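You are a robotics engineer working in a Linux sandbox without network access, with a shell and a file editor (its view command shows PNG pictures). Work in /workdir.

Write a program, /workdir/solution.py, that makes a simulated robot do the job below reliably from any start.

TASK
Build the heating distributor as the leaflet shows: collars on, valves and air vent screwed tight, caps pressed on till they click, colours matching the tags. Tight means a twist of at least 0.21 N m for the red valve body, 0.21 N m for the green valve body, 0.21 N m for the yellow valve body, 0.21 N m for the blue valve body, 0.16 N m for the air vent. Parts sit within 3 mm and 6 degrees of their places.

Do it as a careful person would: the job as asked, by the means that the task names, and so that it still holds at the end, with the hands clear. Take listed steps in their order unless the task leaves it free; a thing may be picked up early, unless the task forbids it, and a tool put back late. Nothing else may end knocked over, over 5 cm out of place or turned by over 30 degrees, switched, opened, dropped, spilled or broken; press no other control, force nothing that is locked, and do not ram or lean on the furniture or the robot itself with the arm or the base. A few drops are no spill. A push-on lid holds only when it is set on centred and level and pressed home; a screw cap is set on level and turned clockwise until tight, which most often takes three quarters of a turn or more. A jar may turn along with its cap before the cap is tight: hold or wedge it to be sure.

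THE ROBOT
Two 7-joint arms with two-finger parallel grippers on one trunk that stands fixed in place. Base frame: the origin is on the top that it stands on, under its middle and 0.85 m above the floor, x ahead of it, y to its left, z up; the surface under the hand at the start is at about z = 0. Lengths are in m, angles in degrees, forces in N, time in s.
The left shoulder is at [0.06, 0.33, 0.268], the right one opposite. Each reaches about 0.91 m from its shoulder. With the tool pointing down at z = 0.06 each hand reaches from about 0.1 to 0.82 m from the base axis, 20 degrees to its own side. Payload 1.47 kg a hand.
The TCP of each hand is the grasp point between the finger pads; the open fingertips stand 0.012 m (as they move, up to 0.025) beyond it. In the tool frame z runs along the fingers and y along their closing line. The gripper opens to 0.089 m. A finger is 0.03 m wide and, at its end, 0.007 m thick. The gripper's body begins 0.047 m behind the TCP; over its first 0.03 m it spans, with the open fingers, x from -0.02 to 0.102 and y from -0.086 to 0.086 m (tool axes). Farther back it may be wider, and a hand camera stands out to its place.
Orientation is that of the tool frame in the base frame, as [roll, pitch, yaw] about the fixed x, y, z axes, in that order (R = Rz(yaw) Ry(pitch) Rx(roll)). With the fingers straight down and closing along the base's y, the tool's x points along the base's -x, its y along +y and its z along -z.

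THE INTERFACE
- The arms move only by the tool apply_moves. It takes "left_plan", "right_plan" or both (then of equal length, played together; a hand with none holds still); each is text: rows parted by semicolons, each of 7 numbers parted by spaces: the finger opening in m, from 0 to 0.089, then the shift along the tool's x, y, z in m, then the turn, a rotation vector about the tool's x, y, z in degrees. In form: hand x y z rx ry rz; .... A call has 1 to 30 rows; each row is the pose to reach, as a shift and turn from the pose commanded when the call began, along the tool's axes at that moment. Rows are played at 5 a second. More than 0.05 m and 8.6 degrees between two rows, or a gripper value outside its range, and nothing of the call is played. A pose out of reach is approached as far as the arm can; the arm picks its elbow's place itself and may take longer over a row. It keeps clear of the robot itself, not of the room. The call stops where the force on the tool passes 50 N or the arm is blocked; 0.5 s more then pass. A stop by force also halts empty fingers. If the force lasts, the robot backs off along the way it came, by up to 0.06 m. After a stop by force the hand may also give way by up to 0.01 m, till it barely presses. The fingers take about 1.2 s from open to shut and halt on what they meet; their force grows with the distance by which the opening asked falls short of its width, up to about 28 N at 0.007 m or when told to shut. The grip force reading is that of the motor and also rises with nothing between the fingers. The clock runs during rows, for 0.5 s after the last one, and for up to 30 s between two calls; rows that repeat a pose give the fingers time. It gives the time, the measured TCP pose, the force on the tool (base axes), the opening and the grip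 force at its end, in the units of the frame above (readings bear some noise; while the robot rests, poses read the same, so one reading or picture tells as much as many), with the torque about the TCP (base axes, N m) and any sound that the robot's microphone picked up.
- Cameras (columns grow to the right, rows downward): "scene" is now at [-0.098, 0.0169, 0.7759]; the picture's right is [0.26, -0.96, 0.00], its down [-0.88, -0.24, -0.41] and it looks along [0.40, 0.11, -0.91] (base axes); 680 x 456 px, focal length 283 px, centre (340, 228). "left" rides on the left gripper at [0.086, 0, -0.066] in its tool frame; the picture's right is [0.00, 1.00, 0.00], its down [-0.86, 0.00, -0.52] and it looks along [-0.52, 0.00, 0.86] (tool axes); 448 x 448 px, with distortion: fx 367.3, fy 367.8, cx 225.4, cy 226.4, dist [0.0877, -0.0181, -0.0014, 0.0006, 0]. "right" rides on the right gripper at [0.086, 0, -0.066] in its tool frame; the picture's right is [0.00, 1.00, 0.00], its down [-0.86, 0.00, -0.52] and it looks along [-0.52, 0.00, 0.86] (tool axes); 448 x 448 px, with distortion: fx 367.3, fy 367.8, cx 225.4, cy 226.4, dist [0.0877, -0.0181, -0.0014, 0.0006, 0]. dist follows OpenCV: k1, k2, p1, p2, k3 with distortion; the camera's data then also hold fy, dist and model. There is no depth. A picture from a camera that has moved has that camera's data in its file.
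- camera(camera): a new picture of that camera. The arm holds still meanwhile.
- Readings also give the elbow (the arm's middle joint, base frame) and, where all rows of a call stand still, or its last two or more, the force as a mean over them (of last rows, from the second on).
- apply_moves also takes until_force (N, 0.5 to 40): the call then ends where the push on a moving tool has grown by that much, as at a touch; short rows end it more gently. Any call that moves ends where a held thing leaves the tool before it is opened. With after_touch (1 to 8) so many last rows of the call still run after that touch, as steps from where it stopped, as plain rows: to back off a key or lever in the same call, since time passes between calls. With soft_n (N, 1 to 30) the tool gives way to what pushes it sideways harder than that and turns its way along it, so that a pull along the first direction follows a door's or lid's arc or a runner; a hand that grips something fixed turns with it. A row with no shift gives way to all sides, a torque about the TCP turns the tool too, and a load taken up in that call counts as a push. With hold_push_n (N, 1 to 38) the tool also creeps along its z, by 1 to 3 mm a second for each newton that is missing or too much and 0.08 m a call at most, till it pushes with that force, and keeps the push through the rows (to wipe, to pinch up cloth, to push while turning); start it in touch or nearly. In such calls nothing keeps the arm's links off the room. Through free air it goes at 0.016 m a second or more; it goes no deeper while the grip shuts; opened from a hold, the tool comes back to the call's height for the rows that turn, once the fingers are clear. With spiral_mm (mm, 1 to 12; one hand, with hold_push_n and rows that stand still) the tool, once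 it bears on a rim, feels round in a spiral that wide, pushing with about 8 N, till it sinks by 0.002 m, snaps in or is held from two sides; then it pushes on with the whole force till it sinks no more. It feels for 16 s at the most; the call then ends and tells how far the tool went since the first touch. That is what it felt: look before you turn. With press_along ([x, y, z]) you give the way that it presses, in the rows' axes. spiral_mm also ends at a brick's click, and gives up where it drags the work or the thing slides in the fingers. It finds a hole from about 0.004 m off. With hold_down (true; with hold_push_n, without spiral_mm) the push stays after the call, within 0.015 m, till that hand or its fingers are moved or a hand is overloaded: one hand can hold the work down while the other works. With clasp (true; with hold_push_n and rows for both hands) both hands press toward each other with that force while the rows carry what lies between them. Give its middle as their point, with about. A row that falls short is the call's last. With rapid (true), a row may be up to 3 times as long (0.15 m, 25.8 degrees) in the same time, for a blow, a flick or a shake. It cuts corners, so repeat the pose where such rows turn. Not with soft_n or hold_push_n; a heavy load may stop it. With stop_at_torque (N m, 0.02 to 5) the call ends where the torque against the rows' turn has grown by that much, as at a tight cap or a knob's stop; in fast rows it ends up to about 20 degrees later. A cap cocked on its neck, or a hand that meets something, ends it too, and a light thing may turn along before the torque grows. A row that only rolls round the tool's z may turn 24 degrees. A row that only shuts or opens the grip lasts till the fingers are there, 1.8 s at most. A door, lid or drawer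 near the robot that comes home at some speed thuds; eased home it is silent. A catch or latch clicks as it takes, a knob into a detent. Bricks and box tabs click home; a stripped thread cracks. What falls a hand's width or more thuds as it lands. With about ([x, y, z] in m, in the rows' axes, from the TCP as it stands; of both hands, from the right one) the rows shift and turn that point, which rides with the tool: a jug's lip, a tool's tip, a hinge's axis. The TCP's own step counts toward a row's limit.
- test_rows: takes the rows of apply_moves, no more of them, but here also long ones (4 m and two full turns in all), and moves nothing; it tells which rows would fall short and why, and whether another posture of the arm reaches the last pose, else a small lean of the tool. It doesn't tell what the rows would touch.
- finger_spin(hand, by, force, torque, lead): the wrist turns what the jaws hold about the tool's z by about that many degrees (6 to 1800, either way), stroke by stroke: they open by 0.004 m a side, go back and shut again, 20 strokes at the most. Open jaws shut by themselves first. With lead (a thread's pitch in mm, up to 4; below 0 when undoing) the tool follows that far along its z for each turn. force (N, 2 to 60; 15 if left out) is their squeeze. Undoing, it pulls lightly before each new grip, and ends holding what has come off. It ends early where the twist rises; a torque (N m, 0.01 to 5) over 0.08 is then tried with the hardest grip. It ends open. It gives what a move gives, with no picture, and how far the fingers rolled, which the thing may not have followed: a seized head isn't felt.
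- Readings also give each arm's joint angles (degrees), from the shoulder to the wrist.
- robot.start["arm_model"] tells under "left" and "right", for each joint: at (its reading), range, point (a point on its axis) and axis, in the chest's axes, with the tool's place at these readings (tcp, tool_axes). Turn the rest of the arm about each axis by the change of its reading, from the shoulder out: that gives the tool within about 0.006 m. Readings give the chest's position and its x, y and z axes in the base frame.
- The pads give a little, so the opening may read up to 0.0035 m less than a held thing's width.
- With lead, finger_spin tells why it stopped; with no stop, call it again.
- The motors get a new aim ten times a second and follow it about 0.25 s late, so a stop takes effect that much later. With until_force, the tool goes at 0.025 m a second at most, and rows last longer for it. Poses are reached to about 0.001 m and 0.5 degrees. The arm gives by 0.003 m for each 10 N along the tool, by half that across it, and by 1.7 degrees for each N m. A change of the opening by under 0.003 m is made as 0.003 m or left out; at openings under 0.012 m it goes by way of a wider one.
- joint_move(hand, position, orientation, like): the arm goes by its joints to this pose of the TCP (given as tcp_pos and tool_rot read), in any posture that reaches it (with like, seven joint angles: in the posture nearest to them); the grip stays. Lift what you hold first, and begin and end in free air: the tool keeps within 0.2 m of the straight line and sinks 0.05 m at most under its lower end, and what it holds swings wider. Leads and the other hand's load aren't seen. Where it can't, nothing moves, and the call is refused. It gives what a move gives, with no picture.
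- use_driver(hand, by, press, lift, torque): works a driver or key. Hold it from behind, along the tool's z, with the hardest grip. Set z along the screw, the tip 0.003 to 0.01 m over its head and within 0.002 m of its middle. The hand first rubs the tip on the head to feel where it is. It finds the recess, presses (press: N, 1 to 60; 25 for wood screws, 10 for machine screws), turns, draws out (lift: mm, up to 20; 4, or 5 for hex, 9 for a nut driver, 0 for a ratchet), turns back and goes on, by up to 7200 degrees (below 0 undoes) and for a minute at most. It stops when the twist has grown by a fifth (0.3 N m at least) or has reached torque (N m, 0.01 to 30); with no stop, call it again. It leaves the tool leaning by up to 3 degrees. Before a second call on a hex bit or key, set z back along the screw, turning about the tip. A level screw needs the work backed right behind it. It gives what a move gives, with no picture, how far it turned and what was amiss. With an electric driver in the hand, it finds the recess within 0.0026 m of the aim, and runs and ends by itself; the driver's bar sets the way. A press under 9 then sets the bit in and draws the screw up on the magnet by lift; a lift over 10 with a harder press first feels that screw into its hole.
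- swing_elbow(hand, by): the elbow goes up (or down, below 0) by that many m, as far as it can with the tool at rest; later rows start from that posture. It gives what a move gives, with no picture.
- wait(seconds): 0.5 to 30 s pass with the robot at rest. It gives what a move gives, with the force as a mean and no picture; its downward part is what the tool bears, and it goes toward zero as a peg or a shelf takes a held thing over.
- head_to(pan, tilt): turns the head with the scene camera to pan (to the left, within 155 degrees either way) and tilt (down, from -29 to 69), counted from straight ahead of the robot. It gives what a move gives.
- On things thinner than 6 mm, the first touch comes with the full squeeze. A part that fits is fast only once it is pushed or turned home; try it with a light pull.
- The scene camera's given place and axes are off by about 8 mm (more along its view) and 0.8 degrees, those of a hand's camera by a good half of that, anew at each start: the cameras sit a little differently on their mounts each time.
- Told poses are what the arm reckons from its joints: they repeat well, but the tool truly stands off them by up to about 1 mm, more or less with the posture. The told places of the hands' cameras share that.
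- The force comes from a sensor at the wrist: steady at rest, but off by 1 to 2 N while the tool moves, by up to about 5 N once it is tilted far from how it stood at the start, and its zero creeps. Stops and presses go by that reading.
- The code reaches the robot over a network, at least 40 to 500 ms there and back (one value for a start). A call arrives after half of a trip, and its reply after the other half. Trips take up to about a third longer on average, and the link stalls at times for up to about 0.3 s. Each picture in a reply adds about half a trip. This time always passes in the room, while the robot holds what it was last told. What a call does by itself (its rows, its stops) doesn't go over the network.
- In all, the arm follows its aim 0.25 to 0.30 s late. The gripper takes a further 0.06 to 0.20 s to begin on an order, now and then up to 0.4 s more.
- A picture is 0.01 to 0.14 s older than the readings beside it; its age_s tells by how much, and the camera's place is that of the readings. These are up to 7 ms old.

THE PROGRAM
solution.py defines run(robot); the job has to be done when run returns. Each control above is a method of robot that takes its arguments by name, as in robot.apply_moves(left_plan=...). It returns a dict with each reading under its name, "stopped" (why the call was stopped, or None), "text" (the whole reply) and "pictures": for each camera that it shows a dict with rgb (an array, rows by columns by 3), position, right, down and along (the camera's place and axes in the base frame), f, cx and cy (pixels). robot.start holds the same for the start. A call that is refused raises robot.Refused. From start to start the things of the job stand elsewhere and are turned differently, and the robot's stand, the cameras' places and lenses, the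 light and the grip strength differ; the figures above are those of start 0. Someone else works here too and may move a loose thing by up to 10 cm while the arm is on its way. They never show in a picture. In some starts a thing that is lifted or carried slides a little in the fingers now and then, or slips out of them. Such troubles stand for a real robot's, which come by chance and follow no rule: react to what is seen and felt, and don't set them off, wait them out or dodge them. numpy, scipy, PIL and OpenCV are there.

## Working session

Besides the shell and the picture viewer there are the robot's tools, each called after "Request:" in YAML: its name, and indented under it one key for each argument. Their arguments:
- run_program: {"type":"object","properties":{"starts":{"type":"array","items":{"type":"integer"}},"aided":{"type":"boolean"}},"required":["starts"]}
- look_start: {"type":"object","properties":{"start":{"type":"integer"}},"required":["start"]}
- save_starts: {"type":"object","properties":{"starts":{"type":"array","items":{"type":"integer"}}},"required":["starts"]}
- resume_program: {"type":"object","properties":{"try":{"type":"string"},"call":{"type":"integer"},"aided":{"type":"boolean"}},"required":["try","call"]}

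Start 0 reads:
clock: 0.0
left_tcp_pos: [0.1621, 0.7172, 0.321]
left_tool_rot: [-180.0, 0.0, 180.0]
left_contact_force: [0.0, 0.0, 0.0]
left_ft_torque: [0.0, 0.0, 0.0]
left_opening: 0.0889
left_grasp_force: 0.1
left_joint angles: [-73.9, -15.3, -1.2, 117.5, -0.3, 77.8, 105.0]
left_elbow: [0.0518, 0.3051, 0.565]
right_tcp_pos: [0.5245, -0.0771, 0.3422]
right_tool_rot: [180.0, -0.1, -180.0]
right_contact_force: [0.0, 0.0, 0.0]
right_ft_torque: [0.0, 0.0, 0.0]
right_opening: 0.0889
right_grasp_force: 0.1
right_joint angles: [4.3, 11.6, 28.0, 85.3, -5.4, 84.5, -147.7]
right_elbow: [0.1619, -0.2978, 0.546]
chest position: [-0.0001, -0.0002, 0.2679]
chest axes: [[1.0, 0.0, 0.0], [0.0, 1.0, 0.0], [0.0, 0.0, 1.0]]
head pan, tilt: [15.2, 65.6]
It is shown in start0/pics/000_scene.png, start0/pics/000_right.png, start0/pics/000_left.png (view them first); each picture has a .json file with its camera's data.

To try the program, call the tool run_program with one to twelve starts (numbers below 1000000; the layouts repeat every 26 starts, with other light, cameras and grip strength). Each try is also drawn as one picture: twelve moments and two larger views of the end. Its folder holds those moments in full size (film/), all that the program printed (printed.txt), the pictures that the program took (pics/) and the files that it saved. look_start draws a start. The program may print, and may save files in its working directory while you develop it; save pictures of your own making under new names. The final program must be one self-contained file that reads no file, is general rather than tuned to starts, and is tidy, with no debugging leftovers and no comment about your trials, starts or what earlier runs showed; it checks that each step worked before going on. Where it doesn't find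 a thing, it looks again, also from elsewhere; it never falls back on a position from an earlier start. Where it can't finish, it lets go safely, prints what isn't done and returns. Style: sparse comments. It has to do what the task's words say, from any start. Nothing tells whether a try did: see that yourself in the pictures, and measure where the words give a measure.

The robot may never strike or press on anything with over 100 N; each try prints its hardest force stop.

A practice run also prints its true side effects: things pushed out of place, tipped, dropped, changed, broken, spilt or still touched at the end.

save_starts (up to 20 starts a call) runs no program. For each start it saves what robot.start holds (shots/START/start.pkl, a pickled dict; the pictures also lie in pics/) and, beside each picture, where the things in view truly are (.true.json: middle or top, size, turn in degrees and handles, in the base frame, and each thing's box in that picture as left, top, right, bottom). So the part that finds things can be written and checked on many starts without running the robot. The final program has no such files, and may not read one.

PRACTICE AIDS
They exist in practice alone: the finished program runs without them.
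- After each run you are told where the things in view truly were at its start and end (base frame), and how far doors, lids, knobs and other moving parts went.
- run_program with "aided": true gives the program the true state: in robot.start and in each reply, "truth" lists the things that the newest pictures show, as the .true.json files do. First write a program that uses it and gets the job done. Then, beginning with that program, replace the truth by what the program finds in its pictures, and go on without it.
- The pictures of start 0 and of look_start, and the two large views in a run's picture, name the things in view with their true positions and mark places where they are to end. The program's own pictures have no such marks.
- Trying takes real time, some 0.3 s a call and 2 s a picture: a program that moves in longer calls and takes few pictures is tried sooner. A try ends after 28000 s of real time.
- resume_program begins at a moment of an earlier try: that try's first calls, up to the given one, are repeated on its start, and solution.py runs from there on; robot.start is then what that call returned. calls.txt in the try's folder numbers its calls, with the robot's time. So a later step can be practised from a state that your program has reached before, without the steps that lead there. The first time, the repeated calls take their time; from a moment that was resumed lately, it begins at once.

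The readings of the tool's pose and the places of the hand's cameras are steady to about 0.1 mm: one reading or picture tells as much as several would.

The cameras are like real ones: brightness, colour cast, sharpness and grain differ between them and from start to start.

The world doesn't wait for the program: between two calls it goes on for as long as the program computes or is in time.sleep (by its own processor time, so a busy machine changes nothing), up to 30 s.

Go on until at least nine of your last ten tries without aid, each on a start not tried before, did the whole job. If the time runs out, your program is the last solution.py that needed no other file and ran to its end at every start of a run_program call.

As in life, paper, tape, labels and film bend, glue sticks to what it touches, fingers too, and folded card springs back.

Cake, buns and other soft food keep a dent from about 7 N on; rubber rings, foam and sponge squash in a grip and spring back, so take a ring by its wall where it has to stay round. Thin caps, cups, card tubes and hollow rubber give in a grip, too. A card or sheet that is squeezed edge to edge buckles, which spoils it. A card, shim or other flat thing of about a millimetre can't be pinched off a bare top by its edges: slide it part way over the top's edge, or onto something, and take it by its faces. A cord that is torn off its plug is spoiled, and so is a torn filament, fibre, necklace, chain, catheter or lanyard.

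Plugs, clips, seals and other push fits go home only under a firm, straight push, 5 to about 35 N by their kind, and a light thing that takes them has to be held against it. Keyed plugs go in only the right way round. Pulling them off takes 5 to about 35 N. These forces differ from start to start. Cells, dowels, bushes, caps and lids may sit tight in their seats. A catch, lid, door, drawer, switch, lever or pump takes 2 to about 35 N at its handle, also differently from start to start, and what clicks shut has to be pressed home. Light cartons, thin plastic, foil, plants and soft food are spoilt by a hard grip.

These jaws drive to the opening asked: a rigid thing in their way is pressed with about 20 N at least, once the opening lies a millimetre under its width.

```bash
cd /workdir; ls -laR . | head -50; cat start0/pics/*.json; nproc; free -g; python3 -V; pip list 2>/dev/null
```

```text
.:
total 16
drwxr-xr-x  4 agent agent 4096 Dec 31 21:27 .
drwxr-xr-x 22 root  root  4096 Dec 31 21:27 ..
drwxr-xr-x  2 agent agent 4096 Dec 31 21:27 pics
drwxr-xr-x  3 agent agent 4096 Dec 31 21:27 start0

./pics:
total 8
drwxr-xr-x 2 agent agent 4096 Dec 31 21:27 .
drwxr-xr-x 4 agent agent 4096 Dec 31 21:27 ..

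./start0:
total 12
drwxr-xr-x 3 agent agent 4096 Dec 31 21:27 .
drwxr-xr-x 4 agent agent 4096 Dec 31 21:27 ..
drwxr-xr-x 2 agent agent 4096 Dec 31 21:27 pics

./start0/pics:
total 992
drwxr-xr-x 2 agent agent   4096 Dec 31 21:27 .
drwxr-xr-x 3 agent agent   4096 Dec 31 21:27 ..
-rw-r--r-- 1 agent agent    273 Jan  1  1970 000_left.json
-rw-r--r-- 1 agent agent 225837 Jan  1  1970 000_left.png
-rw-r--r-- 1 agent agent    274 Jan  1  1970 000_right.json
-rw-r--r-- 1 agent agent 271510 Jan  1  1970 000_right.png
-rw-r--r-- 1 agent agent    197 Jan  1  1970 000_scene.json
-rw-r--r-- 1 agent agent 489816 Jan  1  1970 000_scene.png
{"position": [0.0762, 0.7164, 0.387], "right": [0.0009, 1.0, 0.0003], "down": [0.8557, -0.001, 0.5174], "along": [0.5174, -0.0003, -0.8557], "f": 367.3, "cx": 225.4, "cy": 226.4, "fy": 367.8, "dist": [0.0877, -0.0181, -0.0014, 0.0006, 0], "model": "radial", "age_s": 0.044}{"position": [0.4389, -0.0785, 0.4101], "right": [0.0002, 1.0, -0.001], "down": [0.8565, 0.0003, 0.5161], "along": [0.5161, -0.001, -0.8566], "f": 367.3, "cx": 225.4, "cy": 226.4, "fy": 367.8, "dist": [0.0877, -0.0181, -0.0014, 0.0006, 0], "model": "radial", "age_s": 0.044}{"position": [-0.098, 0.0169, 0.7759], "right": [0.2628, -0.9648, 0.0], "down": [-0.8784, -0.2393, -0.4136], "along": [0.399, 0.1087, -0.9105], "f": 283.3, "cx": 340.0, "cy": 228.0, "age_s": 0.014}2
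               total        used        free      shared  buff/cache   available
Mem:               3           0           3           0           0           3
Swap:              0           0           0
Python 3.13.15
```

View /workdir/start0/pics/000_scene.png

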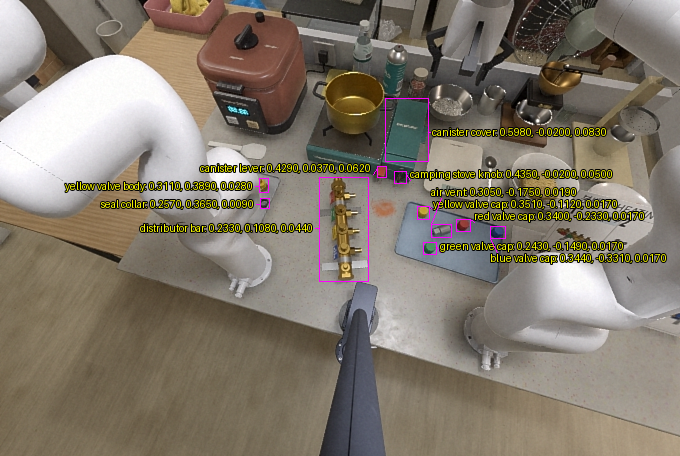

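View /workdir/start0/pics/000_right.png

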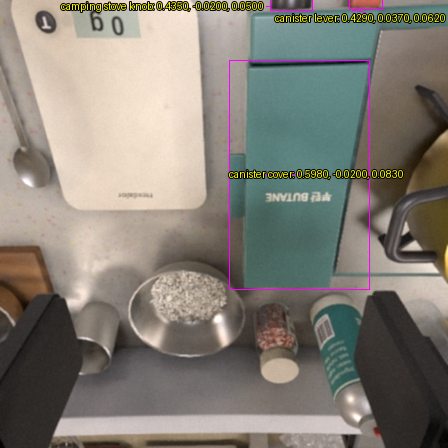

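View /workdir/start0/pics/000_left.png

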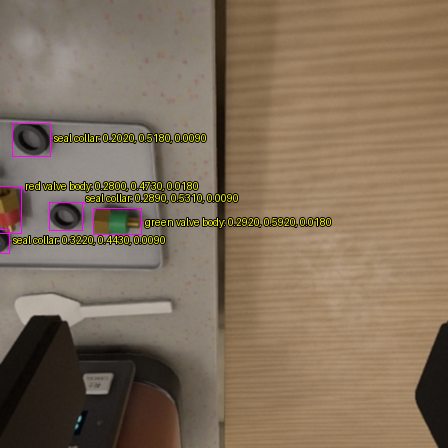

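Request:
save_starts:
  starts: [0,1,2,3,4,5,6,7,8,9,10,11,12]

```text
shots/0: start.pkl, pics/000_scene.true.json, pics/000_right.true.json, pics/000_left.true.json
shots/1: start.pkl, pics/000_scene.true.json, pics/000_right.true.json, pics/000_left.true.json
shots/2: start.pkl, pics/000_scene.true.json, pics/000_right.true.json, pics/000_left.true.json
shots/3: start.pkl, pics/000_scene.true.json, pics/000_right.true.json, pics/000_left.true.json
shots/4: start.pkl, pics/000_scene.true.json, pics/000_right.true.json, pics/000_left.true.json
shots/5: start.pkl, pics/000_scene.true.json, pics/000_right.true.json, pics/000_left.true.json
shots/6: start.pkl, pics/000_scene.true.json, pics/000_right.true.json, pics/000_left.true.json
shots/7: start.pkl, pics/000_scene.true.json, pics/000_right.true.json, pics/000_left.true.json
shots/8: start.pkl, pics/000_scene.true.json, pics/000_right.true.json, pics/000_left.true.json
shots/9: start.pkl, pics/000_scene.true.json, pics/000_right.true.json, pics/000_left.true.json
shots/10: start.pkl, pics/000_scene.true.json, pics/000_right.true.json, pics/000_left.true.json
shots/11: start.pkl, pics/000_scene.true.json, pics/000_right.true.json, pics/000_left.true.json
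shots/12: start.pkl, pics/000_scene.true.json, pics/000_right.true.json, pics/000_left.true.json
```

Request:
look_start:
  start: 1

```text
clock: 0.0
left_tcp_pos: [0.3404, 0.1936, 0.3534]
left_tool_rot: [180.0, 0.0, -180.0]
left_contact_force: [0.0, 0.0, 0.0]
left_ft_torque: [0.0, 0.0, 0.0]
left_opening: 0.0887
left_grasp_force: 0.1
left_joint angles: [62.7, -36.7, -25.1, 125.1, -14.7, 89.0, -137.6]
left_elbow: [0.017, 0.462, 0.5309]
right_tcp_pos: [0.3742, -0.1168, 0.37]
right_tool_rot: [-180.0, 0.0, 180.0]
right_contact_force: [0.0, 0.0, 0.0]
right_ft_torque: [0.0, 0.0, 0.0]
right_opening: 0.0887
right_grasp_force: 0.1
right_joint angles: [54.8, -19.5, -16.5, 112.4, -5.4, 86.4, -140.5]
right_elbow: [0.043, -0.3799, 0.561]
chest position: [-0.0002, -0.0001, 0.268]
chest axes: [[1.0, -0.0002, 0.0], [0.0002, 1.0, 0.0], [0.0, 0.0, 1.0]]
head pan, tilt: [10.6, 64.3]
pictures: runs/002_start1/pics/000_scene.png, runs/002_start1/pics/000_right.png, runs/002_start1/pics/000_left.png
```

Request:
save_starts:
  starts: [13,14,15,16,17,18,19,20,21,22,23,24,25]

```text
shots/13: start.pkl, pics/000_scene.true.json, pics/000_right.true.json, pics/000_left.true.json
shots/14: start.pkl, pics/000_scene.true.json, pics/000_right.true.json, pics/000_left.true.json
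shots/15: start.pkl, pics/000_scene.true.json, pics/000_right.true.json, pics/000_left.true.json
shots/16: start.pkl, pics/000_scene.true.json, pics/000_right.true.json, pics/000_left.true.json
shots/17: start.pkl, pics/000_scene.true.json, pics/000_right.true.json, pics/000_left.true.json
shots/18: start.pkl, pics/000_scene.true.json, pics/000_right.true.json, pics/000_left.true.json
shots/19: start.pkl, pics/000_scene.true.json, pics/000_right.true.json, pics/000_left.true.json
shots/20: start.pkl, pics/000_scene.true.json, pics/000_right.true.json, pics/000_left.true.json
shots/21: start.pkl, pics/000_scene.true.json, pics/000_right.true.json, pics/000_left.true.json
shots/22: start.pkl, pics/000_scene.true.json, pics/000_right.true.json, pics/000_left.true.json
shots/23: start.pkl, pics/000_scene.true.json, pics/000_right.true.json, pics/000_left.true.json
shots/24: start.pkl, pics/000_scene.true.json, pics/000_right.true.json, pics/000_left.true.json
shots/25: start.pkl, pics/000_scene.true.json, pics/000_right.true.json, pics/000_left.true.json
```

```bash
cd /workdir; ls -R shots/0 runs; cat shots/0/pics/000_scene.true.json; echo; cat shots/0/pics/000_left.true.json; python3 -c "
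import pickle
d=pickle.load(open('shots/0/start.pkl','rb'))
for k,v in d.items():
    if k!='pictures': print(k,':',v)
for c,p in d['pictures'].items():
    print(c,{k:(v if k!='rgb' else v.shape) for k,v in p.items()})
import cv2,scipy,numpy,PIL
print(cv2.__version__,scipy.__version__,numpy.__version__,PIL.__version__)
"; python3 -c "import matplotlib"; python3 -c "import torch"; python3 -c "import sklearn"; python3 -c "import numba"; which gcc g++ cc
```

```text
runs:
002_start1

runs/002_start1:
pics

runs/002_start1/pics:
000_left.json
000_left.png
000_right.json
000_right.png
000_scene.json
000_scene.png

shots/0:
pics
start.pkl

shots/0/pics:
000_left.json
000_left.png
000_left.true.json
000_right.json
000_right.png
000_right.true.json
000_scene.json
000_scene.png
000_scene.true.json
{"time_s": 0.0, "things": [{"name": "distributor bar", "centre": [0.233, 0.108, 0.044], "size": [0.31, 0.13, 0.088], "yaw": -160.0, "tilt": 0, "foot_top_z": [0.0, 0.088], "box": [319, 177, 368, 281]}, {"name": "seal collar", "centre": [0.289, 0.531, 0.009], "size": [0.031, 0.031, 0.01], "yaw": -1.0, "tilt": 0, "foot_top_z": [0.004, 0.014]}, {"name": "seal collar", "centre": [0.202, 0.518, 0.009], "size": [0.031, 0.031, 0.01], "yaw": -36.0, "tilt": 0, "foot_top_z": [0.004, 0.014]}, {"name": "seal collar", "centre": [0.322, 0.443, 0.009], "size": [0.031, 0.031, 0.01], "yaw": 179.0, "tilt": 0, "foot_top_z": [0.004, 0.014]}, {"name": "seal collar", "centre": [0.257, 0.365, 0.009], "size": [0.031, 0.031, 0.01], "yaw": 5.0, "tilt": 0, "foot_top_z": [0.004, 0.014], "box": [260, 198, 269, 208]}, {"name": "red valve body", "centre": [0.28, 0.473, 0.018], "size": [0.028, 0.032, 0.047], "yaw": -5.0, "tilt": 92, "foot_top_z": [0.003, 0.032]}, {"name": "red valve cap", "centre": [0.34, -0.233, 0.017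], "size": [0.03, 0.03, 0.025], "yaw": 133.0, "tilt": 0, "foot_top_z": [0.004, 0.029], "box": [456, 219, 470, 231]}, {"name": "green valve body", "centre": [0.292, 0.592, 0.018], "size": [0.028, 0.032, 0.047], "yaw": 85.0, "tilt": 92, "foot_top_z": [0.003, 0.032]}, {"name": "green valve cap", "centre": [0.243, -0.149, 0.017], "size": [0.03, 0.03, 0.025], "yaw": -142.0, "tilt": 0, "foot_top_z": [0.004, 0.029], "box": [423, 242, 436, 254]}, {"name": "yellow valve body", "centre": [0.311, 0.389, 0.028], "size": [0.028, 0.032, 0.047], "yaw": -91.0, "tilt": 0, "foot_top_z": [0.004, 0.051], "box": [259, 178, 268, 192]}, {"name": "yellow valve cap", "centre": [0.351, -0.112, 0.017], "size": [0.03, 0.03, 0.025], "yaw": 166.0, "tilt": 0, "foot_top_z": [0.004, 0.029], "box": [417, 206, 429, 219]}, {"name": "blue valve cap", "centre": [0.344, -0.331, 0.017], "size": [0.03, 0.03, 0.025], "yaw": 173.0, "tilt": 0, "foot_top_z": [0.004, 0.029], "box": [490, 226, 505, 238]}, {"name": "air vent", "centre": [0.305, -0.175, 0.019], "size": [0.03, 0.03, 0.056], "yaw": 176.0, "tilt": 90, "foot_top_z": [0.004, 0.034], "box": [431, 224, 451, 237]}, {"name": "canister cover", "centre": [0.598, -0.02, 0.083], "handles": [[0.595, -0.068, 0.072]], "moves": "turns", "axis": [-1.0, 0.0, 0.0], "pivot": [0.58, 0.041, 0.089], "now": -0.0, "shut_open": [0.0, 88.0], "box": [385, 98, 428, 161]}, {"name": "camping stove knob", "centre": [0.435, -0.02, 0.05], "handles": [[0.427, -0.02, 0.05]], "moves": "turns", "axis": [1.0, 0.0, 0.0], "pivot": [0.445, -0.02, 0.05], "now": 0.0, "shut_open": [0.0, 150.0], "box": [394, 171, 406, 183]}, {"name": "canister lever", "centre": [0.429, 0.037, 0.062], "handles": [[0.422, 0.037, 0.062]], "moves": "turns", "axis": [0.0, -1.0, 0.0], "pivot": [0.448, 0.037, 0.062], "now":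 0.0, "shut_open": [0.0, 45.0], "box": [377, 166, 386, 177]}]}
{"time_s": 0.0, "things": [{"name": "distributor bar", "centre": [0.233, 0.108, 0.044], "size": [0.31, 0.13, 0.088], "yaw": -160.0, "tilt": 0, "foot_top_z": [0.0, 0.088]}, {"name": "seal collar", "centre": [0.289, 0.531, 0.009], "size": [0.031, 0.031, 0.01], "yaw": -1.0, "tilt": 0, "foot_top_z": [0.004, 0.014], "box": [49, 202, 82, 230]}, {"name": "seal collar", "centre": [0.202, 0.518, 0.009], "size": [0.031, 0.031, 0.01], "yaw": -36.0, "tilt": 0, "foot_top_z": [0.004, 0.014], "box": [12, 123, 50, 156]}, {"name": "seal collar", "centre": [0.322, 0.443, 0.009], "size": [0.031, 0.031, 0.01], "yaw": 179.0, "tilt": 0, "foot_top_z": [0.004, 0.014], "box": [-1, 229, 9, 253]}, {"name": "seal collar", "centre": [0.257, 0.365, 0.009], "size": [0.031, 0.031, 0.01], "yaw": 5.0, "tilt": 0, "foot_top_z": [0.004, 0.014]}, {"name": "red valve body", "centre": [0.28, 0.473, 0.018], "size": [0.028, 0.032, 0.047], "yaw": -5.0, "tilt": 92, "foot_top_z": [0.003, 0.032], "box": [-1, 186, 21, 233]}, {"name": "red valve cap", "centre": [0.34, -0.233, 0.017], "size": [0.03, 0.03, 0.025], "yaw": 133.0, "tilt": 0, "foot_top_z": [0.004, 0.029]}, {"name": "green valve body", "centre": [0.292, 0.592, 0.018], "size": [0.028, 0.032, 0.047], "yaw": 85.0, "tilt": 92, "foot_top_z": [0.003, 0.032], "box": [93, 208, 141, 234]}, {"name": "green valve cap", "centre": [0.243, -0.149, 0.017], "size": [0.03, 0.03, 0.025], "yaw": -142.0, "tilt": 0, "foot_top_z": [0.004, 0.029]}, {"name": "yellow valve body", "centre": [0.311, 0.389, 0.028], "size": [0.028, 0.032, 0.047], "yaw": -91.0, "tilt": 0, "foot_top_z": [0.004, 0.051]}, {"name": "yellow valve cap", "centre": [0.351, -0.112, 0.017], "size": [0.03, 0.03, 0.025], "yaw": 166.0, "tilt": 0, "foot_top_z":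 [0.004, 0.029]}, {"name": "blue valve cap", "centre": [0.344, -0.331, 0.017], "size": [0.03, 0.03, 0.025], "yaw": 173.0, "tilt": 0, "foot_top_z": [0.004, 0.029]}, {"name": "air vent", "centre": [0.305, -0.175, 0.019], "size": [0.03, 0.03, 0.056], "yaw": 176.0, "tilt": 90, "foot_top_z": [0.004, 0.034]}, {"name": "canister cover", "centre": [0.598, -0.02, 0.083], "handles": [[0.595, -0.068, 0.072]], "moves": "turns", "axis": [-1.0, 0.0, 0.0], "pivot": [0.58, 0.041, 0.089], "now": -0.0, "shut_open": [0.0, 88.0]}, {"name": "camping stove knob", "centre": [0.435, -0.02, 0.05], "handles": [[0.427, -0.02, 0.05]], "moves": "turns", "axis": [1.0, 0.0, 0.0], "pivot": [0.445, -0.02, 0.05], "now": 0.0, "shut_open": [0.0, 150.0]}, {"name": "canister lever", "centre": [0.429, 0.037, 0.062], "handles": [[0.422, 0.037, 0.062]], "moves": "turns", "axis": [0.0, -1.0, 0.0], "pivot": [0.448, 0.037, 0.062], "now": 0.0, "shut_open": [0.0, 45.0]}]}stopped : None
text : clock: 0.0
left_tcp_pos: [0.1621, 0.7172, 0.321]
left_tool_rot: [-180.0, 0.0, 180.0]
left_contact_force: [0.0, 0.0, 0.0]
left_ft_torque: [0.0, 0.0, 0.0]
left_opening: 0.0889
left_grasp_force: 0.1
left_joint angles: [-73.9, -15.3, -1.2, 117.5, -0.3, 77.8, 105.0]
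left_elbow: [0.0518, 0.3051, 0.565]
right_tcp_pos: [0.5245, -0.0771, 0.3422]
right_tool_rot: [180.0, -0.1, -180.0]
right_contact_force: [0.0, 0.0, 0.0]
right_ft_torque: [0.0, 0.0, 0.0]
right_opening: 0.0889
right_grasp_force: 0.1
right_joint angles: [4.3, 11.6, 28.0, 85.3, -5.4, 84.5, -147.7]
right_elbow: [0.1619, -0.2978, 0.546]
chest position: [-0.0001, -0.0002, 0.2679]
chest axes: [[1.0, 0.0, 0.0], [0.0, 1.0, 0.0], [0.0, 0.0, 1.0]]
head pan, tilt: [15.2, 65.6]
clock : 0.0
left_tcp_pos : [0.1621, 0.7172, 0.321]
left_tool_rot : [-180.0, 0.0, 180.0]
left_contact_force : [0.0, 0.0, 0.0]
left_ft_torque : [0.0, 0.0, 0.0]
left_opening : 0.0889
left_grasp_force : 0.1
left_joint angles : [-73.9, -15.3, -1.2, 117.5, -0.3, 77.8, 105.0]
left_elbow : [0.0518, 0.3051, 0.565]
right_tcp_pos : [0.5245, -0.0771, 0.3422]
right_tool_rot : [180.0, -0.1, -180.0]
right_contact_force : [0.0, 0.0, 0.0]
right_ft_torque : [0.0, 0.0, 0.0]
right_opening : 0.0889
right_grasp_force : 0.1
right_joint angles : [4.3, 11.6, 28.0, 85.3, -5.4, 84.5, -147.7]
right_elbow : [0.1619, -0.2978, 0.546]
chest position : [-0.0001, -0.0002, 0.2679]
chest axes : [[1.0, 0.0, 0.0], [0.0, 1.0, 0.0], [0.0, 0.0, 1.0]]
head pan, tilt : [15.2, 65.6]
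arm_model : {'left': {'at': [-73.89, -15.3, -1.16, 117.5, -0.33, 77.79, 105.03], 'range': [[-175.0, 175.0], [-116.0, 118.0], [-175.0, 175.0], [-3.0, 181.0], [-175.0, 175.0], [-95.0, 178.0], [-175.0, 175.0]], 'point': [[0.06, 0.33, 0.0], [0.06, 0.33, 0.0], [0.0385, 0.2557, 0.2826], [0.0516, 0.3046, 0.2965], [0.1424, 0.6438, 0.2999], [0.1424, 0.6438, 0.2999], [0.1621, 0.7173, 0.2029]], 'axis': [[0.0, 0.0, -1.0], [-0.9608, 0.2774, 0.0], [0.0732, 0.2536, -0.9645], [-0.966, 0.2587, -0.0053], [-0.2539, -0.9439, 0.2114], [-0.9657, 0.2598, 0.0002], [0.0002, -0.0002, 1.0]], 'slides': [False, False, False, False, False, False, False], 'tcp': [0.1621, 0.7173, 0.0531], 'tool_axes': [[-1.0, 0.0004, 0.0002], [0.0004, 1.0, 0.0002], [-0.0002, 0.0002, -1.0]]}, 'right': {'at': [4.25, 11.62, 28.02, 85.33, -5.44, 84.5, -147.69], 'range': [[-175.0, 175.0], [-116.0, 118.0], [-175.0, 175.0], [-3.0, 181.0], [-175.0, 175.0], [-95.0, 178.0], [-175.0, 175.0]], 'point': [[0.06, -0.33, 0.0], [0.06, -0.33, 0.0], [0.1188, -0.3256, 0.287], [0.1623, -0.2977, 0.2777], [0.4606, -0.1176, 0.3211], [0.4606, -0.1176, 0.3211], [0.5247, -0.0771, 0.224]], 'axis': [[0.0, 0.0, 1.0], [-0.0742, 0.9972, 0.0], [0.2008, 0.0149, 0.9795], [-0.5244, 0.8462, 0.0946], [0.8411, 0.5321, -0.0975], [-0.5346, 0.8451, 0.0002], [-0.0014, -0.0007, -1.0]], 'slides': [False, False, False, False, False, False, False], 'tcp': [0.5245, -0.0772, 0.0742], 'tool_axes': [[-1.0, -0.0002, 0.0014], [-0.0002, 1.0, -0.0007], [-0.0014, -0.0007, -1.0]]}}
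scene {'position': array([-0.098 ,  0.0169,  0.7759]), 'right': array([ 0.2628, -0.9648,  0.    ]), 'down': array([-0.8784, -0.2393, -0.4136]), 'along': array([ 0.399 ,  0.1087, -0.9105]), 'f': 283.3, 'cx': 340.0, 'cy': 228.0, 'age_s': 0.014, 'rgb': (456, 680, 3)}
right {'position': array([ 0.4389, -0.0785,  0.4101]), 'right': array([ 2.e-04,  1.e+00, -1.e-03]), 'down': array([8.565e-01, 3.000e-04, 5.161e-01]), 'along': array([ 0.5161, -0.001 , -0.8566]), 'f': 367.3, 'cx': 225.4, 'cy': 226.4, 'fy': 367.8, 'dist': array([ 0.0877, -0.0181, -0.0014,  0.0006,  0.    ]), 'model': 'radial', 'age_s': 0.044, 'rgb': (448, 448, 3)}
left {'position': array([0.0762, 0.7164, 0.387 ]), 'right': array([9.e-04, 1.e+00, 3.e-04]), 'down': array([ 0.8557, -0.001 ,  0.5174]), 'along': array([ 5.174e-01, -3.000e-04, -8.557e-01]), 'f': 367.3, 'cx': 225.4, 'cy': 226.4, 'fy': 367.8, 'dist': array([ 0.0877, -0.0181, -0.0014,  0.0006,  0.    ]), 'model': 'radial', 'age_s': 0.044, 'rgb': (448, 448, 3)}
4.12.0 1.16.1 2.3.5 12.3.0Traceback (most recent call last):
  File "<string>", line 1, in <module>
    import matplotlib
ModuleNotFoundError: No module named 'matplotlib'
Traceback (most recent call last):
  File "<string>", line 1, in <module>
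    import torch
ModuleNotFoundError: No module named 'torch'
Traceback (most recent call last):
  File "<string>", line 1, in <module>
    import sklearn
ModuleNotFoundError: No module named 'sklearn'
Traceback (most recent call last):
  File "<string>", line 1, in <module>
    import numba
ModuleNotFoundError: No module named 'numba'
which: no gcc in (/usr/local/sbin:/usr/local/bin:/usr/sbin:/usr/bin:/sbin:/bin)
which: no g++ in (/usr/local/sbin:/usr/local/bin:/usr/sbin:/usr/bin:/sbin:/bin)
which: no cc in (/usr/local/sbin:/usr/local/bin:/usr/sbin:/usr/bin:/sbin:/bin)
```

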